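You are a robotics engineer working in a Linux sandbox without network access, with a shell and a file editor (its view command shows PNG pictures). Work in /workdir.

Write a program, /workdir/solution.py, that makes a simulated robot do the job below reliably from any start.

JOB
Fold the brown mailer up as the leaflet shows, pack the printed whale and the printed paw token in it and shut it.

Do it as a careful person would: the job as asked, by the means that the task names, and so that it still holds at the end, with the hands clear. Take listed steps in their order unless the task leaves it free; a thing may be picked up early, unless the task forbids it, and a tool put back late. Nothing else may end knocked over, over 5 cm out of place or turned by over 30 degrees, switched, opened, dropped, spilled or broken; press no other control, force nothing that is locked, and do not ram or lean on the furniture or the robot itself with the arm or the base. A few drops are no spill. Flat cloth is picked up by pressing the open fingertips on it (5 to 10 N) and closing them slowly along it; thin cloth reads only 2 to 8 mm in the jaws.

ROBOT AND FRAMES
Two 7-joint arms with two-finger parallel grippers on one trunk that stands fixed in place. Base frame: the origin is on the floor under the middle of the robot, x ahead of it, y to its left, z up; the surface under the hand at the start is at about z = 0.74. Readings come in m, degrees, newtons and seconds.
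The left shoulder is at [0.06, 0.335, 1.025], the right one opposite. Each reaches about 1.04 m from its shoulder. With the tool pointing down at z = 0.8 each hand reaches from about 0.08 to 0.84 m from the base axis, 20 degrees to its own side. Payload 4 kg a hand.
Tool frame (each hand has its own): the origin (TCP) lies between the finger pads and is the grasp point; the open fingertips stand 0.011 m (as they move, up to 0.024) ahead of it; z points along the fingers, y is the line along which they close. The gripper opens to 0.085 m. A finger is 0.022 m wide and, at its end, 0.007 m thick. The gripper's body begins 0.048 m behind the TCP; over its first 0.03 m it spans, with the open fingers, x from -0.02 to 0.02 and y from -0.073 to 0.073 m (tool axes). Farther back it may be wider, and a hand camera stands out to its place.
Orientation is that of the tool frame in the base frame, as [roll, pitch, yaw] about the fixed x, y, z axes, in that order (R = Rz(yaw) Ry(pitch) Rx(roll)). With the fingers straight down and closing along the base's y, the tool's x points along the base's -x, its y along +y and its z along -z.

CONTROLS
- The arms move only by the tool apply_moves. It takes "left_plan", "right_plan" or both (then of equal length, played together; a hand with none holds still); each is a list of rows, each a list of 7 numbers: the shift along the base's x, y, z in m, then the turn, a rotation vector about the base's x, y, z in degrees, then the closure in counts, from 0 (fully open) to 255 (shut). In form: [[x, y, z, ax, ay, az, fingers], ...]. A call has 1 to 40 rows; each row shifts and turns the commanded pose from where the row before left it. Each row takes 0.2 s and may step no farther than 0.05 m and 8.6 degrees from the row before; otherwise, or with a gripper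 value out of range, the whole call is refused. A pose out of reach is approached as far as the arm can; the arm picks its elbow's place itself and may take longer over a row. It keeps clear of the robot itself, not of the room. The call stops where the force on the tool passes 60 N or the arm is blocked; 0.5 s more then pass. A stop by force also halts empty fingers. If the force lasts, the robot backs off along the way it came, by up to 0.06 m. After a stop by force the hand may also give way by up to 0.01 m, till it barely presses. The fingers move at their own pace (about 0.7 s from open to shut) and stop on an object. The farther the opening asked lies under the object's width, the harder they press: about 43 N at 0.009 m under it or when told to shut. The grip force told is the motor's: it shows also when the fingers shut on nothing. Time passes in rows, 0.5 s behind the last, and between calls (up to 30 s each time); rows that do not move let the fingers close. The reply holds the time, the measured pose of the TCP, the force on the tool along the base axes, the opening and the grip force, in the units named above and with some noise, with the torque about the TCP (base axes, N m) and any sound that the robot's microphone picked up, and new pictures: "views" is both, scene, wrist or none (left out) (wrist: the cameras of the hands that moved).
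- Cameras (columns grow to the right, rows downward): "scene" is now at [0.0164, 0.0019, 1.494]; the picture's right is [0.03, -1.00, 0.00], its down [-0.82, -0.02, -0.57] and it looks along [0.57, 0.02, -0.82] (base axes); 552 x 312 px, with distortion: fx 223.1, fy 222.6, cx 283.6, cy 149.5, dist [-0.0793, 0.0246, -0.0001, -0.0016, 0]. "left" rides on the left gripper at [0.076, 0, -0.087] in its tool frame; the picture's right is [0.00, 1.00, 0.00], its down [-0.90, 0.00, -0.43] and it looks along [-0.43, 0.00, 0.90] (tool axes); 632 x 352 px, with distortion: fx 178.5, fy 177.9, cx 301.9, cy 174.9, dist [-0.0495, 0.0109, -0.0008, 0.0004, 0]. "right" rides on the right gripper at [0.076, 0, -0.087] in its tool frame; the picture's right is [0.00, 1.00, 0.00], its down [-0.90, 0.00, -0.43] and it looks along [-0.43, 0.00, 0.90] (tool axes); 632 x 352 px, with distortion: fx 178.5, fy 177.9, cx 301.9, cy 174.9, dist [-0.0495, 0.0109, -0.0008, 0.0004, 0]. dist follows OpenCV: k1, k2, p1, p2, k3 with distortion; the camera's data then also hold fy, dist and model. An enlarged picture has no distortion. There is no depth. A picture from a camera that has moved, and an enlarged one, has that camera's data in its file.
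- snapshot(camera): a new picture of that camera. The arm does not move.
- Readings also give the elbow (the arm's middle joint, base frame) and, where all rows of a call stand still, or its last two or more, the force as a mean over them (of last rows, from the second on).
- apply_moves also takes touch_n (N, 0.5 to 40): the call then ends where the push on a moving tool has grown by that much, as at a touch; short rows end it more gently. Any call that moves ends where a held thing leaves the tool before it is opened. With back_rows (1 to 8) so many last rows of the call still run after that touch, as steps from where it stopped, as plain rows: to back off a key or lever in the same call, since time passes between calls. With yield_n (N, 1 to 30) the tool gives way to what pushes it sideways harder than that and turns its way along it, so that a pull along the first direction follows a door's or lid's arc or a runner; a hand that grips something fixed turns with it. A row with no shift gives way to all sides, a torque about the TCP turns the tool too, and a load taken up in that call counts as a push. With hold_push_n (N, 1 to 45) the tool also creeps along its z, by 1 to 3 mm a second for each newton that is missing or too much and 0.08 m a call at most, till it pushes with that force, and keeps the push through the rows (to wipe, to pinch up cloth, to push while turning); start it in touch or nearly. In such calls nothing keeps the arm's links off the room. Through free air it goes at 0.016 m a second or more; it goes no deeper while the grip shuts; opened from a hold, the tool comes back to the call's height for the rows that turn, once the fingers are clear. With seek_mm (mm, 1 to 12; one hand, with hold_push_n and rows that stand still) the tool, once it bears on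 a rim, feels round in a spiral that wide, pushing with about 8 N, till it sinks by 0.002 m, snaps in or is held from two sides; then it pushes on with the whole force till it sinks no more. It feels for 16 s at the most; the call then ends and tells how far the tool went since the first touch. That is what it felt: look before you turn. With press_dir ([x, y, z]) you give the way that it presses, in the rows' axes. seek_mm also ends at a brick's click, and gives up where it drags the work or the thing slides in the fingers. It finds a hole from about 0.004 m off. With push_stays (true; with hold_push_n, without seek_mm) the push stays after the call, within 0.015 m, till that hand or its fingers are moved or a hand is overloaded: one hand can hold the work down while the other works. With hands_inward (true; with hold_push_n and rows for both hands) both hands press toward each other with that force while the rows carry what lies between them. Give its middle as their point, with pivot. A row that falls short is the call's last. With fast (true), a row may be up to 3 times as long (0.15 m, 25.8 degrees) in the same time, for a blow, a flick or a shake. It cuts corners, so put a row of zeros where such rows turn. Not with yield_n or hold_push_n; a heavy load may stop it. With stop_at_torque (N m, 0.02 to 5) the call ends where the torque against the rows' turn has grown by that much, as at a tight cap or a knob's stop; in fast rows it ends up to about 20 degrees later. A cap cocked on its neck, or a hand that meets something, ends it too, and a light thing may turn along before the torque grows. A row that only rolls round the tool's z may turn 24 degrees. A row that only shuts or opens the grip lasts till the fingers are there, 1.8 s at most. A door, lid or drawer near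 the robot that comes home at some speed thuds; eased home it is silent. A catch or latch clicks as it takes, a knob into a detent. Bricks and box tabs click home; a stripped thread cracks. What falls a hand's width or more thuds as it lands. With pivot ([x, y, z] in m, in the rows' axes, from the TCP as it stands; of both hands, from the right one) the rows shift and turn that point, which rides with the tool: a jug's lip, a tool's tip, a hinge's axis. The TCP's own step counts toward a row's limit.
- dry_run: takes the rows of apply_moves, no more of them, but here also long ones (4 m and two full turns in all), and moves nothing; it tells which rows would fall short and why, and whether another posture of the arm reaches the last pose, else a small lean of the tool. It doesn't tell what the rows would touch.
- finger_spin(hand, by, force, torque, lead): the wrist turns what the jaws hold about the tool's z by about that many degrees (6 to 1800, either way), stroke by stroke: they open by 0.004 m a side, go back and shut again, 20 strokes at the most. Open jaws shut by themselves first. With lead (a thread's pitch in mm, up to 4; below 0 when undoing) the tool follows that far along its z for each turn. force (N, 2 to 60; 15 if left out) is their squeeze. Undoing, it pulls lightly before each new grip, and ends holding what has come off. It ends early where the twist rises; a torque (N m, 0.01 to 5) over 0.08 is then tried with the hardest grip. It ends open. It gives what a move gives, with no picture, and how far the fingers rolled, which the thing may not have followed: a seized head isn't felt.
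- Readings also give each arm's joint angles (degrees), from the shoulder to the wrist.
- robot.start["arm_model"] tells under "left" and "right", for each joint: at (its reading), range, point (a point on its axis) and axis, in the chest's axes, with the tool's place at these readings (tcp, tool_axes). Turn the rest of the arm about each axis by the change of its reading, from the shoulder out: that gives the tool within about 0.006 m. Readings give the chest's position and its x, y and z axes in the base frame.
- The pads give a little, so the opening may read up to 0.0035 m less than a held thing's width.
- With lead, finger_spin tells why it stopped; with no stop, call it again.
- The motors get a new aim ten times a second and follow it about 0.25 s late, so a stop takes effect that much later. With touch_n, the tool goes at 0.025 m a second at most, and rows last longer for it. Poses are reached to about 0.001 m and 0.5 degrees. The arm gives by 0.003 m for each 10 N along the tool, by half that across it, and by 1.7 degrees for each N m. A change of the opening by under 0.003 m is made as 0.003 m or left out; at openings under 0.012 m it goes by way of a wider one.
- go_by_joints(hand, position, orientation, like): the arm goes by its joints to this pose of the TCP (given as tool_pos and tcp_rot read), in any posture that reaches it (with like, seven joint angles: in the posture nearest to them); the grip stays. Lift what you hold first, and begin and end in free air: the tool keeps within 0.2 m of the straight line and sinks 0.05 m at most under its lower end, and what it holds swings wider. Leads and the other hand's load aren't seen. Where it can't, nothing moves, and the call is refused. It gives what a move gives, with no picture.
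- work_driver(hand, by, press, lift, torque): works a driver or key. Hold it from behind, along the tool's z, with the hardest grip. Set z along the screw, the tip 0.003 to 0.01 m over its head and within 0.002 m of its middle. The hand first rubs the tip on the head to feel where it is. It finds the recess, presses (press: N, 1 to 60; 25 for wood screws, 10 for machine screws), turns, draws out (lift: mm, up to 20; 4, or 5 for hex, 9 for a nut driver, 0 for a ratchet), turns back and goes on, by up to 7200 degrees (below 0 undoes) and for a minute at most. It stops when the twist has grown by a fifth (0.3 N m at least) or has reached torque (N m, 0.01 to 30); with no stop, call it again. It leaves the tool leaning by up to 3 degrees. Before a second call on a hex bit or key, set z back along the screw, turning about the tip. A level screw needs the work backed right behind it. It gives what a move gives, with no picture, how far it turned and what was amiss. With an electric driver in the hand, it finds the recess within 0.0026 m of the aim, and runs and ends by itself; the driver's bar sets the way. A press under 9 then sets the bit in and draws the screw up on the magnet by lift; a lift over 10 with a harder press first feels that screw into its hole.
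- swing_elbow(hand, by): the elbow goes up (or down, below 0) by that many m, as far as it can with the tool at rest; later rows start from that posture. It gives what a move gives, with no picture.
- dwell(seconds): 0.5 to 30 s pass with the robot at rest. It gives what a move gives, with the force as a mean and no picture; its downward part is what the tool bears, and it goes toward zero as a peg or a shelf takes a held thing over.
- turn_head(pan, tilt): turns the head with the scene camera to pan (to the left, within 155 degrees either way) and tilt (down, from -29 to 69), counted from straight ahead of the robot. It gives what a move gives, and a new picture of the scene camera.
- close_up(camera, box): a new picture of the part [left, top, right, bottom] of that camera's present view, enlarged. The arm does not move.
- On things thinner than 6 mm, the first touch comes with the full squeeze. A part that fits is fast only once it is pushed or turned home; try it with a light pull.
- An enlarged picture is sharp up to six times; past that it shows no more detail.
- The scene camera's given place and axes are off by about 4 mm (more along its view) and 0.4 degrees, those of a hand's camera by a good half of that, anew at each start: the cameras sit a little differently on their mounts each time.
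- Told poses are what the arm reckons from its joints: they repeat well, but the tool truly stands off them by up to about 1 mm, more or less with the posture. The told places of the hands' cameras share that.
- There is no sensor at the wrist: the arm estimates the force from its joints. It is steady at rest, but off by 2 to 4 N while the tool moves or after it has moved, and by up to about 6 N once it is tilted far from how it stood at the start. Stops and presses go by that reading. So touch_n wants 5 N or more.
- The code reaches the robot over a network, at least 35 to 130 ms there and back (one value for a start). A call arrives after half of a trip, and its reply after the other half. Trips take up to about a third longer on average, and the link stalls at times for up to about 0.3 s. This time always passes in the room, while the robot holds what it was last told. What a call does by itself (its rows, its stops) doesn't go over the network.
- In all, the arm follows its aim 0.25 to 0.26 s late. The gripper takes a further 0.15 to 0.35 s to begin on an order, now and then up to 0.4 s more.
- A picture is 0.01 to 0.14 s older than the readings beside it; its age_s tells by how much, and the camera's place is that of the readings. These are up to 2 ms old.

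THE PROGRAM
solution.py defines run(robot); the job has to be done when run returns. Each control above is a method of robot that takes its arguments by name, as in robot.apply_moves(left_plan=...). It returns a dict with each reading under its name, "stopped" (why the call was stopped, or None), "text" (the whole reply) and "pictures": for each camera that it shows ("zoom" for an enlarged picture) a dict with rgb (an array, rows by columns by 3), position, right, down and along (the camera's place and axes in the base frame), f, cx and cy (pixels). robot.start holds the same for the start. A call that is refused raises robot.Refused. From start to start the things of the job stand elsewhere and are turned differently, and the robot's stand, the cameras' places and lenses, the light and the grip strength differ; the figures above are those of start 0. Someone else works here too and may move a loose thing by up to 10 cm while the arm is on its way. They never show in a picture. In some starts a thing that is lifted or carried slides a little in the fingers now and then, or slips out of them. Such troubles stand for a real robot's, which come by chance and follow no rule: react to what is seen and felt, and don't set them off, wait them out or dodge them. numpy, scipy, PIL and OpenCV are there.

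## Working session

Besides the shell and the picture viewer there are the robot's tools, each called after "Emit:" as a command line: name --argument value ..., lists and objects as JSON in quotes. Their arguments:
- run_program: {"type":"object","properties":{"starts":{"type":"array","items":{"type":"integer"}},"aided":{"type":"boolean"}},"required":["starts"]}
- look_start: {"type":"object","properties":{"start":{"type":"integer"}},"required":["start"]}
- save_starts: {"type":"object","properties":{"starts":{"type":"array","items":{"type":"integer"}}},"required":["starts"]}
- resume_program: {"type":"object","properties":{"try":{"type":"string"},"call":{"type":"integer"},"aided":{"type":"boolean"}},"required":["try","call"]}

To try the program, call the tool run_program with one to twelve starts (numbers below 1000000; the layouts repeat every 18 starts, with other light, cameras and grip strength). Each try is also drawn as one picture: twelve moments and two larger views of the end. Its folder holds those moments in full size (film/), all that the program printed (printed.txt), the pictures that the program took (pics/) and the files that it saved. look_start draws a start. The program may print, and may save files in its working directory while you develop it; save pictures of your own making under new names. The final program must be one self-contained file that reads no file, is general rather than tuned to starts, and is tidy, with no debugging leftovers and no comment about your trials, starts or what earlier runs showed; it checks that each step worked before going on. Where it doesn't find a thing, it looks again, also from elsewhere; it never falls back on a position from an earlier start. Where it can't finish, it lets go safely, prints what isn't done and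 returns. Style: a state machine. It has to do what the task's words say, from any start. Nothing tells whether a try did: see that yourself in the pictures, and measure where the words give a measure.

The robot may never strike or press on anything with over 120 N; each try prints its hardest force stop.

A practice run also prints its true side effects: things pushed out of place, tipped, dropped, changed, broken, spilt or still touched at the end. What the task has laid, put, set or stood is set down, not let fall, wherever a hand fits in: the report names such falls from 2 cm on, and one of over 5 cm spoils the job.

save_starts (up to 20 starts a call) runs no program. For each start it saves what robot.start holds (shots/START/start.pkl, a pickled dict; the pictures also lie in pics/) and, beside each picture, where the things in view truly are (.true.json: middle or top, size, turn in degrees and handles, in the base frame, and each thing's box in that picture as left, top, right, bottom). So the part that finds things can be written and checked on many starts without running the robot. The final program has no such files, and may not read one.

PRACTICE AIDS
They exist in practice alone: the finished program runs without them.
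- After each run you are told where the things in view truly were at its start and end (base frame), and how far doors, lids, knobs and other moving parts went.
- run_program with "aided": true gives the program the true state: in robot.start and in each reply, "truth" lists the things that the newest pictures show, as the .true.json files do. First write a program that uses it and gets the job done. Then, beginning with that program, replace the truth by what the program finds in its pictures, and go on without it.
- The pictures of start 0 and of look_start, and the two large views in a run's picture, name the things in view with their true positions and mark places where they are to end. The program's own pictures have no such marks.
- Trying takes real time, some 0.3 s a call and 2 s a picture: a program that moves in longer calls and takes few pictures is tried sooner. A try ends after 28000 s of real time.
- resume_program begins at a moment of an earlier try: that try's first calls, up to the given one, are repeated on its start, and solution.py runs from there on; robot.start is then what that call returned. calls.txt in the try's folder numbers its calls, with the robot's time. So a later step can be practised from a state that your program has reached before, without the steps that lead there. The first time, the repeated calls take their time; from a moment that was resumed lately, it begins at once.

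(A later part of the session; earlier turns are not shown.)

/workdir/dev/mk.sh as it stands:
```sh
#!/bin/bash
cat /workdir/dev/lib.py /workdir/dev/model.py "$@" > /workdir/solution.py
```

Emit:
run_program --starts '[18,29,31,32,35,23,27,30]' --aided true

```text
start 18: the program ran to its end; ended at 740 s after 333 calls; force stops 0; side effects: none; picture: runs/058_start18/film.png
truly, at the start (base frame, m): brown mailer middle [0.54, -0.032, 0.741], turned -79.0 degrees; printed whale middle [0.546, 0.302, 0.748], turned 154.0 degrees; brown mailer inside top [0.544, -0.031, 0.743], turned -79.0 degrees; printed paw token middle [0.565, -0.351, 0.748], turned -108.0 degrees; brown mailer left inner wall middle [0.506, 0.142, 0.741], turned to -0.0 degrees (shut 90.0, open 0.0); brown mailer left wall top middle [0.512, 0.111, 0.741], turned to -0.0 degrees (shut 90.0, open 0.0); brown mailer left outer wall middle [0.518, 0.079, 0.741], turned to -0.0 degrees (shut 90.0, open 0.0); brown mailer left back ear middle [0.596, 0.082, 0.741], turned to 0.0 degrees (shut 90.0, open 0.0); brown mailer left front ear middle [0.445, 0.052, 0.741], turned to -0.0 degrees (shut 90.0, open 0.0); brown mailer left lid wing middle [0.675, 0.09, 0.741], turned to 0.0 degrees (shut 90.0, open 0.0); brown mailer right front ear middle [0.484, -0.146, 0.741], turned to -0.0 degrees (shut 90.0, open 0.0); brown mailer right wall top middle [0.569, -0.175, 0.741], turned to -0.0 degrees (shut 90.0, open 0.0); brown mailer right inner wall middle [0.575, -0.206, 0.741], turned to -0.0 degrees (shut 90.0, open 0.0); brown mailer right outer wall middle [0.562, -0.143, 0.741], turned to -0.0 degrees (shut 90.0, open 0.0); brown mailer back wall middle [0.618,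 -0.017, 0.741], turned to -0.0 degrees (shut 90.0, open 0.0); brown mailer front wall middle [0.464, -0.047, 0.741], turned to 0.0 degrees (shut 90.0, open 0.0)
truly, at the end (base frame, m): brown mailer middle [0.475, -0.043, 0.741], turned -91.0 degrees; printed whale middle [0.481, -0.009, 0.751], turned 4.0 degrees; brown mailer inside top [0.479, -0.043, 0.743], turned -91.0 degrees; printed paw token middle [0.47, -0.074, 0.751], turned -113.0 degrees; brown mailer right wall top middle [0.474, -0.123, 0.8], turned to 94.2 degrees (shut 90.0, open 0.0); brown mailer left wall top middle [0.476, 0.037, 0.8], turned to 93.9 degrees (shut 90.0, open 0.0); shipping box middle [0.688, -0.338, 0.77], turned 87.0 degrees; brown mailer right outer wall middle [0.474, -0.126, 0.771], turned to 89.5 degrees (shut 90.0, open 0.0); brown mailer left outer wall middle [0.476, 0.041, 0.771], turned to 89.5 degrees (shut 90.0, open 0.0); brown mailer right inner wall middle [0.474, -0.119, 0.771], turned to 85.1 degrees (shut 90.0, open 0.0); brown mailer right lid wing middle [0.476, -0.114, 0.777], turned to 92.8 degrees (shut 90.0, open 0.0); brown mailer left inner wall middle [0.476, 0.033, 0.771], turned to 85.4 degrees (shut 90.0, open 0.0); brown mailer left lid wing middle [0.478, 0.028, 0.777], turned to 92.8 degrees (shut 90.0, open 0.0); brown mailer lid middle [0.476, -0.043, 0.798], turned to 91.4 degrees (shut 90.0, open 0.0); brown mailer back wall middle [0.524, -0.044, 0.771], turned to 91.1 degrees (shut 90.0, open 0.0); brown mailer tuck flap middle [0.429, -0.042, 0.77], turned to 88.1 degrees (shut 90.0, open 0.0)
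truly, parts that move: brown mailer left inner wall turns from 90 (shut) to 0 (open) degrees: -0 at the start, -0 to 106.2 on the way, 85.4 at the end; brown mailer left wall top turns from 90 (shut) to 0 (open) degrees: -0 at the start, -0 to 98.2 on the way, 93.9 at the end; brown mailer left outer wall turns from 90 (shut) to 0 (open) degrees: -0 at the start, -0 to 90.5 on the way, 89.5 at the end; brown mailer left back ear turns from 90 (shut) to 0 (open) degrees: 0 at the start, -27.8 to 157.5 on the way, 89.4 at the end; brown mailer left front ear turns from 90 (shut) to 0 (open) degrees: -0 at the start, -11.9 to 159.1 on the way, 89.4 at the end; brown mailer left lid wing turns from 90 (shut) to 0 (open) degrees: 0 at the start, 0 to 157.9 on the way, 92.8 at the end; brown mailer right front ear turns from 90 (shut) to 0 (open) degrees: -0 at the start, -11.9 to 158.6 on the way, 89.4 at the end; brown mailer right wall top turns from 90 (shut) to 0 (open) degrees: -0 at the start, -0.4 to 98.2 on the way, 94.2 at the end
The mailer is folded, packed and shut.
real 1155s

start 29: the program ran to its end; ended at 785 s after 366 calls; force stops 0; side effects: none; picture: runs/058_start29/film.png
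truly, at the start (base frame, m): brown mailer middle [0.536, -0.016, 0.741], turned -64.0 degrees; printed whale middle [0.597, 0.285, 0.748], turned -165.0 degrees; brown mailer inside top [0.539, -0.014, 0.743], turned -64.0 degrees; printed paw token middle [0.594, -0.352, 0.748], turned -69.0 degrees; brown mailer left inner wall middle [0.457, 0.143, 0.741], turned to -0.0 degrees (shut 90.0, open 0.0); brown mailer left wall top middle [0.471, 0.115, 0.741], turned to -0.0 degrees (shut 90.0, open 0.0); brown mailer left back ear middle [0.56, 0.109, 0.741], turned to 0.0 degrees (shut 90.0, open 0.0); brown mailer left outer wall middle [0.486, 0.085, 0.741], turned to -0.0 degrees (shut 90.0, open 0.0); brown mailer left lid wing middle [0.633, 0.137, 0.741], turned to 0.0 degrees (shut 90.0, open 0.0); brown mailer left front ear middle [0.422, 0.04, 0.741], turned to -0.0 degrees (shut 90.0, open 0.0); brown mailer back wall middle [0.606, 0.019, 0.741], turned to -0.0 degrees (shut 90.0, open 0.0); brown mailer lid middle [0.675, 0.053, 0.741], turned to -0.0 degrees (shut 90.0, open 0.0); brown mailer front wall middle [0.466, -0.051, 0.741], turned to 0.0 degrees (shut 90.0, open 0.0); brown mailer tuck flap middle [0.741, 0.086, 0.741], turned to -0.0 degrees (shut 90.0, open 0.0); brown mailer right front ear middle [0.512, -0.141, 0.741], turned to -0.0 degrees (shut 90.0, open 0.0); brown mailer right inner wall middle [0.615, -0.175, 0.741], turned to -0.0 degrees (shut 90.0, open 0.0)
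truly, at the end (base frame, m): brown mailer middle [0.479, -0.031, 0.741], turned -90.0 degrees; printed whale middle [0.483, 0.003, 0.751], turned 7.0 degrees; brown mailer inside top [0.483, -0.031, 0.743], turned -90.0 degrees; printed paw token middle [0.472, -0.064, 0.751], turned -76.0 degrees; brown mailer right wall top middle [0.479, -0.112, 0.8], turned to 94.2 degrees (shut 90.0, open 0.0); brown mailer left wall top middle [0.479, 0.049, 0.8], turned to 93.9 degrees (shut 90.0, open 0.0); brown mailer right outer wall middle [0.479, -0.115, 0.771], turned to 89.6 degrees (shut 90.0, open 0.0); brown mailer left outer wall middle [0.479, 0.052, 0.771], turned to 89.6 degrees (shut 90.0, open 0.0); brown mailer right inner wall middle [0.479, -0.108, 0.771], turned to 85.1 degrees (shut 90.0, open 0.0); brown mailer left inner wall middle [0.479, 0.045, 0.771], turned to 85.3 degrees (shut 90.0, open 0.0); brown mailer left lid wing middle [0.481, 0.04, 0.777], turned to 92.0 degrees (shut 90.0, open 0.0); brown mailer lid middle [0.48, -0.031, 0.798], turned to 91.5 degrees (shut 90.0, open 0.0); brown mailer back wall middle [0.528, -0.031, 0.771], turned to 91.1 degrees (shut 90.0, open 0.0); brown mailer tuck flap middle [0.433, -0.031, 0.77], turned to 88.1 degrees (shut 90.0, open 0.0); brown mailer front wall middle [0.43, -0.031, 0.771], turned to 89.3 degrees (shut 90.0, open 0.0); shipping box middle [0.794, -0.453, 0.77], turned -145.0 degrees
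truly, parts that move: brown mailer left inner wall turns from 90 (shut) to 0 (open) degrees: -0 at the start, -0 to 100.9 on the way, 85.3 at the end; brown mailer left wall top turns from 90 (shut) to 0 (open) degrees: -0 at the start, -0 to 97.9 on the way, 93.9 at the end; brown mailer left back ear turns from 90 (shut) to 0 (open) degrees: 0 at the start, -27.8 to 158.7 on the way, 89.7 at the end; brown mailer left outer wall turns from 90 (shut) to 0 (open) degrees: -0 at the start, -0 to 90.5 on the way, 89.6 at the end; brown mailer left lid wing turns from 90 (shut) to 0 (open) degrees: 0 at the start, 0 to 156.5 on the way, 92 at the end; brown mailer left front ear turns from 90 (shut) to 0 (open) degrees: -0 at the start, -13.6 to 159.5 on the way, 89.7 at the end; brown mailer back wall turns from 90 (shut) to 0 (open) degrees: -0 at the start, -0 to 148.1 on the way, 91.1 at the end; brown mailer lid turns from 90 (shut) to 0 (open) degrees: -0 at the start, -6.2 to 91.5 on the way, 91.5 at the end
pack the whale: the thing slipped out of the left hand
The mailer is folded, packed and shut.
real 1222s

start 31: the program ran to its end; ended at 781 s after 362 calls; force stops 0; side effects: none; picture: runs/058_start31/film.png
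truly, at the start (base frame, m): brown mailer middle [0.482, -0.008, 0.741], turned -82.0 degrees; printed whale middle [0.564, 0.201, 0.748], turned 81.0 degrees; brown mailer inside top [0.486, -0.008, 0.743], turned -82.0 degrees; printed paw token middle [0.498, -0.409, 0.748], turned -71.0 degrees; brown mailer left back ear middle [0.544, 0.103, 0.741], turned to 0.0 degrees (shut 90.0, open 0.0); brown mailer left wall top middle [0.461, 0.136, 0.741], turned to -0.0 degrees (shut 90.0, open 0.0); brown mailer left inner wall middle [0.457, 0.168, 0.741], turned to -0.0 degrees (shut 90.0, open 0.0); brown mailer left outer wall middle [0.466, 0.104, 0.741], turned to -0.0 degrees (shut 90.0, open 0.0); brown mailer right inner wall middle [0.506, -0.184, 0.741], turned to -0.0 degrees (shut 90.0, open 0.0); brown mailer right wall top middle [0.502, -0.153, 0.741], turned to -0.0 degrees (shut 90.0, open 0.0); brown mailer left lid wing middle [0.622, 0.106, 0.741], turned to 0.0 degrees (shut 90.0, open 0.0); brown mailer right outer wall middle [0.497, -0.12, 0.741], turned to -0.0 degrees (shut 90.0, open 0.0); brown mailer right front ear middle [0.419, -0.119, 0.741], turned to -0.0 degrees (shut 90.0, open 0.0); brown mailer left front ear middle [0.391, 0.081, 0.741], turned to -0.0 degrees (shut 90.0, open 0.0); brown mailer back wall middle [0.559, 0.003, 0.741], turned to -0.0 degrees (shut 90.0, open 0.0); brown mailer right back ear middle [0.572, -0.098, 0.741], turned to 0.0 degrees (shut 90.0, open 0.0)
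truly, at the end (base frame, m): brown mailer middle [0.477, -0.064, 0.741], turned -88.0 degrees; printed whale middle [0.479, -0.029, 0.751], turned 5.0 degrees; brown mailer inside top [0.481, -0.063, 0.743], turned -88.0 degrees; printed paw token middle [0.474, -0.094, 0.751], turned -75.0 degrees; brown mailer right wall top middle [0.48, -0.144, 0.8], turned to 94.1 degrees (shut 90.0, open 0.0); brown mailer left wall top middle [0.474, 0.017, 0.8], turned to 94.0 degrees (shut 90.0, open 0.0); brown mailer right outer wall middle [0.48, -0.147, 0.771], turned to 89.5 degrees (shut 90.0, open 0.0); brown mailer left outer wall middle [0.474, 0.02, 0.771], turned to 89.5 degrees (shut 90.0, open 0.0); brown mailer right inner wall middle [0.48, -0.14, 0.771], turned to 85.2 degrees (shut 90.0, open 0.0); brown mailer right lid wing middle [0.481, -0.133, 0.777], turned to 97.5 degrees (shut 90.0, open 0.0); brown mailer left inner wall middle [0.474, 0.013, 0.771], turned to 85.3 degrees (shut 90.0, open 0.0); brown mailer left lid wing middle [0.476, 0.007, 0.777], turned to 92.9 degrees (shut 90.0, open 0.0); brown mailer lid middle [0.478, -0.064, 0.798], turned to 91.4 degrees (shut 90.0, open 0.0); shipping box middle [0.778, -0.463, 0.77], turned 16.0 degrees; brown mailer back wall middle [0.526, -0.062, 0.771], turned to 91.1 degrees (shut 90.0, open 0.0); brown mailer tuck flap middle [0.431, -0.065, 0.77], turned to 88.1 degrees (shut 90.0, open 0.0)
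truly, parts that move: brown mailer left back ear turns from 90 (shut) to 0 (open) degrees: 0 at the start, -26 to 157.1 on the way, 89.4 at the end; brown mailer left wall top turns from 90 (shut) to 0 (open) degrees: -0 at the start, -0 to 97.4 on the way, 94 at the end; brown mailer left inner wall turns from 90 (shut) to 0 (open) degrees: -0 at the start, -0 to 101 on the way, 85.3 at the end; brown mailer left outer wall turns from 90 (shut) to 0 (open) degrees: -0 at the start, -0 to 90.5 on the way, 89.5 at the end; brown mailer right inner wall turns from 90 (shut) to 0 (open) degrees: -0 at the start, -0 to 100.3 on the way, 85.2 at the end; brown mailer right wall top turns from 90 (shut) to 0 (open) degrees: -0 at the start, -0.4 to 98.1 on the way, 94.1 at the end; brown mailer left lid wing turns from 90 (shut) to 0 (open) degrees: 0 at the start, 0 to 158.1 on the way, 92.9 at the end; brown mailer right outer wall turns from 90 (shut) to 0 (open) degrees: -0 at the start, -0 to 90.4 on the way, 89.5 at the end
find the blank: the views of the blank do not agree
The mailer is folded, packed and shut.
real 1181s

start 32: the program ran to its end; ended at 782 s after 344 calls; force stops 0; side effects: none; picture: runs/058_start32/film.png
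truly, at the start (base frame, m): brown mailer middle [0.497, -0.072, 0.741], turned -114.0 degrees; printed whale middle [0.507, 0.301, 0.748], turned -104.0 degrees; brown mailer inside top [0.501, -0.074, 0.743], turned -114.0 degrees; printed paw token middle [0.554, -0.334, 0.748], turned -74.0 degrees; brown mailer right inner wall middle [0.425, -0.234, 0.741], turned to -0.0 degrees (shut 90.0, open 0.0); brown mailer right wall top middle [0.438, -0.205, 0.741], turned to -0.0 degrees (shut 90.0, open 0.0); brown mailer right back ear middle [0.526, -0.196, 0.741], turned to 0.0 degrees (shut 90.0, open 0.0); brown mailer left inner wall middle [0.57, 0.09, 0.741], turned to -0.0 degrees (shut 90.0, open 0.0); brown mailer right outer wall middle [0.451, -0.175, 0.741], turned to -0.0 degrees (shut 90.0, open 0.0); brown mailer left wall top middle [0.557, 0.061, 0.741], turned to -0.0 degrees (shut 90.0, open 0.0); brown mailer left front ear middle [0.468, 0.052, 0.741], turned to -0.0 degrees (shut 90.0, open 0.0); brown mailer right lid wing middle [0.601, -0.221, 0.741], turned to 0.0 degrees (shut 90.0, open 0.0); brown mailer left outer wall middle [0.543, 0.031, 0.741], turned to -0.0 degrees (shut 90.0, open 0.0); brown mailer right front ear middle [0.386, -0.133, 0.741], turned to -0.0 degrees (shut 90.0, open 0.0); brown mailer back wall middle [0.569, -0.104, 0.741], turned to -0.0 degrees (shut 90.0, open 0.0); brown mailer lid middle [0.639, -0.135, 0.741], turned to -0.0 degrees (shut 90.0, open 0.0)
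truly, at the end (base frame, m): brown mailer middle [0.476, -0.063, 0.741], turned -87.0 degrees; printed whale middle [0.478, -0.028, 0.751], turned 7.0 degrees; brown mailer inside top [0.48, -0.063, 0.743], turned -87.0 degrees; printed paw token middle [0.474, -0.094, 0.751], turned -79.0 degrees; brown mailer right wall top middle [0.48, -0.143, 0.8], turned to 94.3 degrees (shut 90.0, open 0.0); brown mailer left wall top middle [0.473, 0.017, 0.8], turned to 93.8 degrees (shut 90.0, open 0.0); shipping box middle [0.712, -0.378, 0.77], turned 121.0 degrees; brown mailer right outer wall middle [0.48, -0.146, 0.771], turned to 89.6 degrees (shut 90.0, open 0.0); brown mailer left outer wall middle [0.473, 0.02, 0.771], turned to 89.5 degrees (shut 90.0, open 0.0); brown mailer right inner wall middle [0.48, -0.139, 0.771], turned to 85.0 degrees (shut 90.0, open 0.0); brown mailer right lid wing middle [0.481, -0.133, 0.777], turned to 94.5 degrees (shut 90.0, open 0.0); brown mailer left inner wall middle [0.473, 0.013, 0.771], turned to 85.4 degrees (shut 90.0, open 0.0); brown mailer left lid wing middle [0.475, 0.008, 0.777], turned to 93.5 degrees (shut 90.0, open 0.0); brown mailer lid middle [0.477, -0.063, 0.798], turned to 91.4 degrees (shut 90.0, open 0.0); brown mailer back wall middle [0.525, -0.061, 0.771], turned to 91.1 degrees (shut 90.0, open 0.0); brown mailer tuck flap middle [0.43, -0.065, 0.77], turned to 88.1 degrees (shut 90.0, open 0.0)
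truly, parts that move: brown mailer right inner wall turns from 90 (shut) to 0 (open) degrees: -0 at the start, -0 to 107.3 on the way, 85 at the end; brown mailer right wall top turns from 90 (shut) to 0 (open) degrees: -0 at the start, -0.4 to 98.8 on the way, 94.3 at the end; brown mailer right back ear turns from 90 (shut) to 0 (open) degrees: 0 at the start, -28 to 158 on the way, 89.4 at the end; brown mailer left inner wall turns from 90 (shut) to 0 (open) degrees: -0 at the start, -0 to 108.8 on the way, 85.4 at the end; brown mailer right outer wall turns from 90 (shut) to 0 (open) degrees: -0 at the start, -0 to 90.5 on the way, 89.6 at the end; brown mailer left wall top turns from 90 (shut) to 0 (open) degrees: -0 at the start, -0 to 98.2 on the way, 93.8 at the end; brown mailer left front ear turns from 90 (shut) to 0 (open) degrees: -0 at the start, -13.6 to 160 on the way, 89.6 at the end; brown mailer right lid wing turns from 90 (shut) to 0 (open) degrees: 0 at the start, -0.6 to 160.9 on the way, 94.5 at the end
The mailer is folded, packed and shut.
real 1228s

start 35: the program ran to its end; ended at 739 s after 345 calls; force stops 0; side effects: none; picture: runs/058_start35/film.png
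truly, at the start (base frame, m): brown mailer middle [0.535, -0.061, 0.741], turned -101.0 degrees; printed whale middle [0.593, 0.315, 0.748], turned 105.0 degrees; brown mailer inside top [0.539, -0.062, 0.743], turned -101.0 degrees; printed paw token middle [0.609, -0.333, 0.748], turned -95.0 degrees; brown mailer right inner wall middle [0.501, -0.236, 0.741], turned to -0.0 degrees (shut 90.0, open 0.0); brown mailer right wall top middle [0.507, -0.205, 0.741], turned to -0.0 degrees (shut 90.0, open 0.0); brown mailer right outer wall middle [0.514, -0.172, 0.741], turned to -0.0 degrees (shut 90.0, open 0.0); brown mailer right front ear middle [0.44, -0.146, 0.741], turned to -0.0 degrees (shut 90.0, open 0.0); brown mailer right back ear middle [0.591, -0.176, 0.741], turned to 0.0 degrees (shut 90.0, open 0.0); brown mailer left inner wall middle [0.57, 0.113, 0.741], turned to -0.0 degrees (shut 90.0, open 0.0); brown mailer left wall top middle [0.563, 0.082, 0.741], turned to -0.0 degrees (shut 90.0, open 0.0); brown mailer left front ear middle [0.479, 0.053, 0.741], turned to -0.0 degrees (shut 90.0, open 0.0); brown mailer left outer wall middle [0.557, 0.049, 0.741], turned to -0.0 degrees (shut 90.0, open 0.0); brown mailer right lid wing middle [0.67, -0.183, 0.741], turned to 0.0 degrees (shut 90.0, open 0.0); brown mailer front wall middle [0.459, -0.046, 0.741], turned to 0.0 degrees (shut 90.0, open 0.0); brown mailer back wall middle [0.613, -0.077, 0.741], turned to -0.0 degrees (shut 90.0, open 0.0)
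truly, at the end (base frame, m): brown mailer middle [0.478, -0.015, 0.741], turned -90.0 degrees; printed whale middle [0.48, 0.019, 0.751], turned 5.0 degrees; brown mailer inside top [0.482, -0.015, 0.743], turned -90.0 degrees; printed paw token middle [0.472, -0.047, 0.751], turned -99.0 degrees; brown mailer right wall top middle [0.477, -0.095, 0.8], turned to 94.2 degrees (shut 90.0, open 0.0); brown mailer left wall top middle [0.478, 0.065, 0.8], turned to 93.9 degrees (shut 90.0, open 0.0); brown mailer right outer wall middle [0.477, -0.098, 0.771], turned to 89.6 degrees (shut 90.0, open 0.0); brown mailer left outer wall middle [0.478, 0.069, 0.771], turned to 89.6 degrees (shut 90.0, open 0.0); brown mailer right inner wall middle [0.477, -0.091, 0.771], turned to 85.0 degrees (shut 90.0, open 0.0); brown mailer left inner wall middle [0.478, 0.061, 0.771], turned to 85.4 degrees (shut 90.0, open 0.0); brown mailer left lid wing middle [0.479, 0.056, 0.777], turned to 92.1 degrees (shut 90.0, open 0.0); brown mailer lid middle [0.478, -0.015, 0.798], turned to 91.5 degrees (shut 90.0, open 0.0); brown mailer back wall middle [0.526, -0.015, 0.771], turned to 91.1 degrees (shut 90.0, open 0.0); brown mailer tuck flap middle [0.431, -0.015, 0.77], turned to 88.1 degrees (shut 90.0, open 0.0); brown mailer front wall middle [0.428, -0.015, 0.771], turned to 89.3 degrees (shut 90.0, open 0.0); shipping box middle [0.816, -0.412, 0.77], turned -74.0 degrees
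truly, parts that move: brown mailer right inner wall turns from 90 (shut) to 0 (open) degrees: -0 at the start, -0 to 100.3 on the way, 85 at the end; brown mailer right wall top turns from 90 (shut) to 0 (open) degrees: -0 at the start, -0.4 to 98.9 on the way, 94.2 at the end; brown mailer right outer wall turns from 90 (shut) to 0 (open) degrees: -0 at the start, -0 to 90.4 on the way, 89.6 at the end; brown mailer right front ear turns from 90 (shut) to 0 (open) degrees: -0 at the start, -13.5 to 157.4 on the way, 89.4 at the end; brown mailer right back ear turns from 90 (shut) to 0 (open) degrees: 0 at the start, -27.8 to 157.9 on the way, 89.4 at the end; brown mailer left inner wall turns from 90 (shut) to 0 (open) degrees: -0 at the start, -0 to 109.4 on the way, 85.4 at the end; brown mailer left wall top turns from 90 (shut) to 0 (open) degrees: -0 at the start, -0 to 98.5 on the way, 93.9 at the end; brown mailer left front ear turns from 90 (shut) to 0 (open) degrees: -0 at the start, -13.5 to 159.2 on the way, 89.5 at the end
The mailer is folded, packed and shut.
real 1132s

start 23: the program ran to its end; ended at 110 s after 51 calls; force stops 0; side effects: none; picture: runs/058_start23/film.png
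truly, at the start (base frame, m): brown mailer middle [0.555, 0.061, 0.741], turned -88.0 degrees; printed whale middle [0.66, 0.322, 0.748], turned 96.0 degrees; brown mailer inside top [0.559, 0.062, 0.743], turned -88.0 degrees; printed paw token middle [0.63, -0.258, 0.748], turned -68.0 degrees; brown mailer left inner wall middle [0.548, 0.239, 0.741], turned to -0.0 degrees (shut 90.0, open 0.0); brown mailer left wall top middle [0.549, 0.207, 0.741], turned to -0.0 degrees (shut 90.0, open 0.0); brown mailer left outer wall middle [0.551, 0.174, 0.741], turned to -0.0 degrees (shut 90.0, open 0.0); brown mailer left front ear middle [0.474, 0.159, 0.741], turned to -0.0 degrees (shut 90.0, open 0.0); brown mailer right inner wall middle [0.563, -0.116, 0.741], turned to -0.0 degrees (shut 90.0, open 0.0); brown mailer left back ear middle [0.628, 0.166, 0.741], turned to 0.0 degrees (shut 90.0, open 0.0); brown mailer right wall top middle [0.561, -0.084, 0.741], turned to -0.0 degrees (shut 90.0, open 0.0); brown mailer right front ear middle [0.483, -0.043, 0.741], turned to -0.0 degrees (shut 90.0, open 0.0); brown mailer right outer wall middle [0.56, -0.052, 0.741], turned to -0.0 degrees (shut 90.0, open 0.0); brown mailer left lid wing middle [0.707, 0.161, 0.741], turned to 0.0 degrees (shut 90.0, open 0.0); brown mailer front wall middle [0.477, 0.058, 0.741], turned to 0.0 degrees (shut 90.0, open 0.0); brown mailer right back ear middle [0.637, -0.037, 0.741], turned to 0.0 degrees (shut 90.0, open 0.0)
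truly, at the end (base frame, m): brown mailer middle [0.555, 0.061, 0.741], turned -88.0 degrees; printed whale middle [0.66, 0.322, 0.748], turned 96.0 degrees; brown mailer inside top [0.559, 0.062, 0.743], turned -88.0 degrees; printed paw token middle [0.63, -0.258, 0.748], turned -68.0 degrees; brown mailer left inner wall middle [0.548, 0.239, 0.741], turned to -0.0 degrees (shut 90.0, open 0.0); brown mailer right inner wall middle [0.563, -0.116, 0.741], turned to -0.0 degrees (shut 90.0, open 0.0); brown mailer left wall top middle [0.549, 0.207, 0.741], turned to -0.0 degrees (shut 90.0, open 0.0); brown mailer right wall top middle [0.561, -0.084, 0.741], turned to -0.0 degrees (shut 90.0, open 0.0); brown mailer left outer wall middle [0.551, 0.174, 0.741], turned to -0.0 degrees (shut 90.0, open 0.0); brown mailer right outer wall middle [0.56, -0.052, 0.741], turned to -0.0 degrees (shut 90.0, open 0.0); brown mailer left back ear middle [0.628, 0.166, 0.741], turned to 0.0 degrees (shut 90.0, open 0.0); brown mailer right front ear middle [0.483, -0.043, 0.741], turned to -0.0 degrees (shut 90.0, open 0.0); brown mailer left front ear middle [0.474, 0.159, 0.741], turned to -0.0 degrees (shut 90.0, open 0.0); brown mailer right back ear middle [0.637, -0.037, 0.741], turned to 0.0 degrees (shut 90.0, open 0.0); brown mailer left lid wing middle [0.707, 0.161, 0.741], turned to 0.0 degrees (shut 90.0, open 0.0); brown mailer right lid wing middle [0.715, -0.026, 0.741], turned to 0.0 degrees (shut 90.0, open 0.0)
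truly, parts that move: brown mailer left inner wall turns from 90 (shut) to 0 (open) degrees: -0 at the start, -0 to -0 on the way, -0 at the end; brown mailer left wall top turns from 90 (shut) to 0 (open) degrees: -0 at the start, -0 to -0 on the way, -0 at the end; brown mailer left outer wall turns from 90 (shut) to 0 (open) degrees: -0 at the start, -0 to -0 on the way, -0 at the end; brown mailer left front ear turns from 90 (shut) to 0 (open) degrees: -0 at the start, -0 to -0 on the way, -0 at the end; brown mailer right inner wall turns from 90 (shut) to 0 (open) degrees: -0 at the start, -0 to -0 on the way, -0 at the end; brown mailer left back ear turns from 90 (shut) to 0 (open) degrees: 0 at the start, 0 to 0 on the way, 0 at the end; brown mailer right wall top turns from 90 (shut) to 0 (open) degrees: -0 at the start, -0 to -0 on the way, -0 at the end; brown mailer right front ear turns from 90 (shut) to 0 (open) degrees: -0 at the start, -0 to -0 on the way, -0 at the end
find the blank: the views of the blank do not agree
find the blank: the views of the blank do not agree
find the blank: the views of the blank do not agree
Not done: find the blank; slide the blank to the edge; lift the lid; raise the front wall; raise the back wall; slide the mailer back; fold the left ears in; fold the right ears in; square the back wall; roll the left wall over; roll the right wall over; pack the whale; pack the token; crease the tuck flap; fold the left wing in; fold the right wing in; shut the lid
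real 106s

start 27: the program ran to its end; ended at 741 s after 331 calls; force stops 0; side effects: none; picture: runs/058_start27/film.png
truly, at the start (base frame, m): brown mailer middle [0.476, -0.149, 0.741], turned -66.0 degrees; printed whale middle [0.551, 0.257, 0.748], turned 123.0 degrees; brown mailer inside top [0.479, -0.147, 0.743], turned -66.0 degrees; printed paw token middle [0.509, -0.398, 0.748], turned -86.0 degrees; brown mailer right inner wall middle [0.547, -0.312, 0.741], turned to -0.0 degrees (shut 90.0, open 0.0); brown mailer right wall top middle [0.535, -0.282, 0.741], turned to -0.0 degrees (shut 90.0, open 0.0); brown mailer right outer wall middle [0.521, -0.252, 0.741], turned to -0.0 degrees (shut 90.0, open 0.0); shipping box middle [0.645, -0.419, 0.77], turned 89.0 degrees; brown mailer right front ear middle [0.446, -0.273, 0.741], turned to -0.0 degrees (shut 90.0, open 0.0); brown mailer right back ear middle [0.587, -0.211, 0.741], turned to 0.0 degrees (shut 90.0, open 0.0); brown mailer left inner wall middle [0.404, 0.014, 0.741], turned to -0.0 degrees (shut 90.0, open 0.0); brown mailer left wall top middle [0.417, -0.015, 0.741], turned to -0.0 degrees (shut 90.0, open 0.0); brown mailer left outer wall middle [0.43, -0.046, 0.741], turned to -0.0 degrees (shut 90.0, open 0.0); brown mailer left front ear middle [0.364, -0.087, 0.741], turned to -0.0 degrees (shut 90.0, open 0.0); brown mailer right lid wing middle [0.656, -0.172, 0.741], turned to 0.0 degrees (shut 90.0, open 0.0); brown mailer front wall middle [0.404, -0.18, 0.741], turned to 0.0 degrees (shut 90.0, open 0.0)
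truly, at the end (base frame, m): brown mailer middle [0.479, -0.044, 0.741], turned -90.0 degrees; printed whale middle [0.48, -0.01, 0.751], turned 5.0 degrees; brown mailer inside top [0.483, -0.044, 0.743], turned -90.0 degrees; printed paw token middle [0.475, -0.075, 0.751], turned -88.0 degrees; shipping box middle [0.645, -0.419, 0.77], turned 89.0 degrees; brown mailer right wall top middle [0.479, -0.125, 0.8], turned to 94.2 degrees (shut 90.0, open 0.0); brown mailer left wall top middle [0.479, 0.036, 0.8], turned to 93.9 degrees (shut 90.0, open 0.0); brown mailer right outer wall middle [0.479, -0.128, 0.771], turned to 89.6 degrees (shut 90.0, open 0.0); brown mailer left outer wall middle [0.479, 0.039, 0.771], turned to 89.6 degrees (shut 90.0, open 0.0); brown mailer right inner wall middle [0.479, -0.121, 0.771], turned to 85.1 degrees (shut 90.0, open 0.0); brown mailer left inner wall middle [0.479, 0.032, 0.771], turned to 85.4 degrees (shut 90.0, open 0.0); brown mailer left lid wing middle [0.48, 0.027, 0.777], turned to 92.3 degrees (shut 90.0, open 0.0); brown mailer lid middle [0.48, -0.044, 0.798], turned to 91.4 degrees (shut 90.0, open 0.0); brown mailer back wall middle [0.528, -0.044, 0.771], turned to 91.1 degrees (shut 90.0, open 0.0); brown mailer tuck flap middle [0.433, -0.045, 0.77], turned to 88.1 degrees (shut 90.0, open 0.0); brown mailer front wall middle [0.43, -0.045, 0.771], turned to 89.3 degrees (shut 90.0, open 0.0)
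truly, parts that move: brown mailer right inner wall turns from 90 (shut) to 0 (open) degrees: -0 at the start, -0 to 103.8 on the way, 85.1 at the end; brown mailer right wall top turns from 90 (shut) to 0 (open) degrees: -0 at the start, -0.4 to 98.2 on the way, 94.2 at the end; brown mailer right outer wall turns from 90 (shut) to 0 (open) degrees: -0 at the start, -0 to 90.4 on the way, 89.6 at the end; brown mailer right front ear turns from 90 (shut) to 0 (open) degrees: -0 at the start, -13.1 to 159.3 on the way, 89.4 at the end; brown mailer right back ear turns from 90 (shut) to 0 (open) degrees: 0 at the start, -27.8 to 156.9 on the way, 89.4 at the end; brown mailer left inner wall turns from 90 (shut) to 0 (open) degrees: -0 at the start, -0 to 108.5 on the way, 85.4 at the end; brown mailer left wall top turns from 90 (shut) to 0 (open) degrees: -0 at the start, -0 to 98.3 on the way, 93.9 at the end; brown mailer left outer wall turns from 90 (shut) to 0 (open) degrees: -0 at the start, -0 to 90.5 on the way, 89.6 at the end
The mailer is folded, packed and shut.
real 1144s

start 30: the program ran to its end; ended at 258 s after 122 calls; force stops 0; side effects: none; picture: runs/058_start30/film.png
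truly, at the start (base frame, m): brown mailer middle [0.58, 0.017, 0.741], turned -78.0 degrees; printed whale middle [0.628, 0.318, 0.748], turned -8.0 degrees; brown mailer inside top [0.584, 0.018, 0.743], turned -78.0 degrees; printed paw token middle [0.656, -0.359, 0.748], turned -95.0 degrees; brown mailer left inner wall middle [0.542, 0.191, 0.741], turned to -0.0 degrees (shut 90.0, open 0.0); brown mailer left wall top middle [0.549, 0.16, 0.741], turned to -0.0 degrees (shut 90.0, open 0.0); brown mailer left outer wall middle [0.556, 0.127, 0.741], turned to -0.0 degrees (shut 90.0, open 0.0); brown mailer left front ear middle [0.484, 0.1, 0.741], turned to -0.0 degrees (shut 90.0, open 0.0); brown mailer left back ear middle [0.634, 0.132, 0.741], turned to 0.0 degrees (shut 90.0, open 0.0); brown mailer front wall middle [0.504, 0.0, 0.741], turned to 0.0 degrees (shut 90.0, open 0.0); brown mailer right front ear middle [0.527, -0.098, 0.741], turned to -0.0 degrees (shut 90.0, open 0.0); brown mailer left lid wing middle [0.712, 0.141, 0.741], turned to 0.0 degrees (shut 90.0, open 0.0); brown mailer right inner wall middle [0.618, -0.157, 0.741], turned to -0.0 degrees (shut 90.0, open 0.0); brown mailer right wall top middle [0.612, -0.125, 0.741], turned to -0.0 degrees (shut 90.0, open 0.0); brown mailer back wall middle [0.657, 0.034, 0.741], turned to -0.0 degrees (shut 90.0, open 0.0); brown mailer right outer wall middle [0.605, -0.093, 0.741], turned to -0.0 degrees (shut 90.0, open 0.0)
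truly, at the end (base frame, m): brown mailer middle [0.492, 0.009, 0.764], turned -94.0 degrees; printed whale middle [0.628, 0.318, 0.748], turned -8.0 degrees; brown mailer inside top [0.497, 0.009, 0.764], turned -94.0 degrees; printed paw token middle [0.656, -0.359, 0.748], turned -95.0 degrees; brown mailer right inner wall middle [0.481, -0.169, 0.764], turned to -0.0 degrees (shut 90.0, open 0.0); brown mailer left inner wall middle [0.504, 0.186, 0.764], turned to -0.0 degrees (shut 90.0, open 0.0); brown mailer right wall top middle [0.483, -0.137, 0.764], turned to -0.0 degrees (shut 90.0, open 0.0); brown mailer left wall top middle [0.502, 0.154, 0.764], turned to -0.0 degrees (shut 90.0, open 0.0); brown mailer right front ear middle [0.45, -0.09, 0.814], turned to -1.1 degrees (shut 90.0, open 0.0); brown mailer left front ear middle [0.464, 0.112, 0.814], turned to -1.1 degrees (shut 90.0, open 0.0); brown mailer right outer wall middle [0.485, -0.104, 0.764], turned to 0.0 degrees (shut 90.0, open 0.0); brown mailer left outer wall middle [0.5, 0.122, 0.764], turned to 0.0 degrees (shut 90.0, open 0.0); brown mailer right back ear middle [0.557, -0.097, 0.742], turned to 0.1 degrees (shut 90.0, open 0.0); brown mailer left back ear middle [0.57, 0.105, 0.742], turned to 0.1 degrees (shut 90.0, open 0.0); brown mailer right lid wing middle [0.636, -0.094, 0.742], turned to 0.0 degrees (shut 90.0, open 0.0); brown mailer left lid wing middle [0.648, 0.092, 0.742], turned to 0.0 degrees (shut 90.0, open 0.0)
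truly, parts that move: brown mailer left inner wall turns from 90 (shut) to 0 (open) degrees: -0 at the start, -0 to -0 on the way, -0 at the end; brown mailer left wall top turns from 90 (shut) to 0 (open) degrees: -0 at the start, -0 to -0 on the way, -0 at the end; brown mailer left outer wall turns from 90 (shut) to 0 (open) degrees: -0 at the start, -0 to -0 on the way, 0 at the end; brown mailer left front ear turns from 90 (shut) to 0 (open) degrees: -0 at the start, -3.1 to -0 on the way, -1.1 at the end; brown mailer left back ear turns from 90 (shut) to 0 (open) degrees: 0 at the start, 0 to 0.1 on the way, 0.1 at the end; brown mailer front wall turns from 90 (shut) to 0 (open) degrees: 0 at the start, -2.3 to 136.1 on the way, 80.6 at the end; brown mailer right front ear turns from 90 (shut) to 0 (open) degrees: -0 at the start, -3.1 to -0 on the way, -1.1 at the end; brown mailer left lid wing turns from 90 (shut) to 0 (open) degrees: 0 at the start, 0 to 0 on the way, 0 at the end
shoulder); short by 0.01 m and 0.0 degrees)
raise the back wall: the left hand cannot reach its pose
#72 t159 lift:336<back_off:1492 L[221. 214. 80.] F[-2. -3. 2.] w0.0 J[-10 94 -75 1 20 106 106] || left hand out of reach, approached as far as the arm can: row 2 (row 2: joint 4 at its end (1 is at the shoulder); short by 0.01 m and 0.0 degrees)
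#73 t162 lift:336<back_off:1494 L[220. 212. 199.] F[-2. 1. 1.] w0.0 J[-10 85 -76 1 18 111 98] || left hand out of reach, approached as far as the arm can: row 11 (row 11: joint 4 at its end (1 is at the shoulder); short by 0.012 m and 0.0 degrees)
#90 t197 raise_back:1038<attempt:1502 L[223. 203. 72.] F[-3. 0. 2.] w0.0 J[-10 95 -62 1 7 106 106] || left hand out of reach, approached as far as the arm can: row 8 (row 8: joint 4 at its end (1 is at the shoulder); short by 0.007 m and 0.0 degrees)
raise the back wall: the left hand cannot reach its pose
#91 t198 lift:336<back_off:1492 L[224. 211. 79.] F[-1. -0. 2.] w0.0 J[-10 94 -62 1 7 106 107] || left hand out of reach, approached as far as the arm can: row 2 (row 2: joint 4 at its end (1 is at the shoulder); short by 0.011 m and 0.0 degrees)
#92 t201 lift:336<back_off:1494 L[223. 210. 198.] F[-2. -0. 1.] w0.0 J[-10 85 -62 1 4 111 98] || left hand out of reach, approached as far as the arm can: row 11 (row 11: joint 4 at its end (1 is at the shoulder); short by 0.012 m and 0.0 degrees)
#109 t235 raise_back:1038<attempt:1502 L[224. 202. 74.] F[-1. -1. 2.] w0.0 J[-10 94 -60 3 5 105 106] || left hand out of reach, approached as far as the arm can: row 8 (row 8: joint 4 at its end (1 is at the shoulder); short by 0.006 m and 0.0 degrees)
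raise the back wall: the left hand cannot reach its pose
#110 t237 lift:336<back_off:1492 L[224. 210. 80.] F[-1. -1. 2.] w0.0 J[-11 93 -63 4 8 105 106] || left hand out of reach, approached as far as the arm can: row 2 (row 2: joint 4 at its end (1 is at the shoulder); short by 0.011 m and 0.0 degrees)
#111 t240 lift:336<back_off:1494 L[222. 209. 201.] F[-2. 0. 1.] w0.0 J[-10 84 -64 1 6 111 98] || left hand out of reach, approached as far as the arm can: row 11 (row 11: joint 4 at its end (1 is at the shoulder); short by 0.011 m and 0.0 degrees)
Not done: raise the back wall; slide the mailer back; fold the left ears in; fold the right ears in; square the back wall; roll the left wall over; roll the right wall over; pack the whale; pack the token; crease the tuck flap; fold the left wing in; fold the right wing in; shut the lid
real 341s
```

```bash
cd /workdir; ls; ls runs | tail -30; wc -l src/*; cat src/mk.sh
```

```text
__pycache__
dev
pics
runs
shots
solution.py
src
start0
tmp
051_start1
051_start12
051_start15
051_start16
051_start5
051_start8
052_start1
052_start15
052_start16
052_start5
052_start8
052_start9
053_start5
054_start9
055_start9
056_start9
057_start10
057_start2
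057_start3
057_start4
057_start6
057_start7
058_start18
058_start23
058_start27
058_start29
058_start30
058_start31
058_start32
058_start35
  230 src/a_geo.py
  139 src/b_arms.py
  212 src/c1_view.py
  156 src/c2_fit.py
  177 src/c3_eyes.py
   65 src/c_stub.py
  463 src/d_moves.py
  152 src/e_job.py
   10 src/mk.sh
  137 src/z_hook.py
 1741 total
#!/bin/bash
# mk.sh stub|dev|final ['extra python']
cd /workdir/src
case $1 in
stub) cat a_geo.py b_arms.py c_stub.py d_moves.py e_job.py z_hook.py;;
dev) cat a_geo.py b_arms.py c1_view.py c2_fit.py c3_eyes.py d_moves.py e_job.py z_hook.py;;
final) cat a_geo.py b_arms.py c1_view.py c2_fit.py c3_eyes.py d_moves.py e_job.py;;
esac > /workdir/solution.py
[ -n "$2" ] && echo "$2" >> /workdir/solution.py
python3 -m py_compile /workdir/solution.py
```

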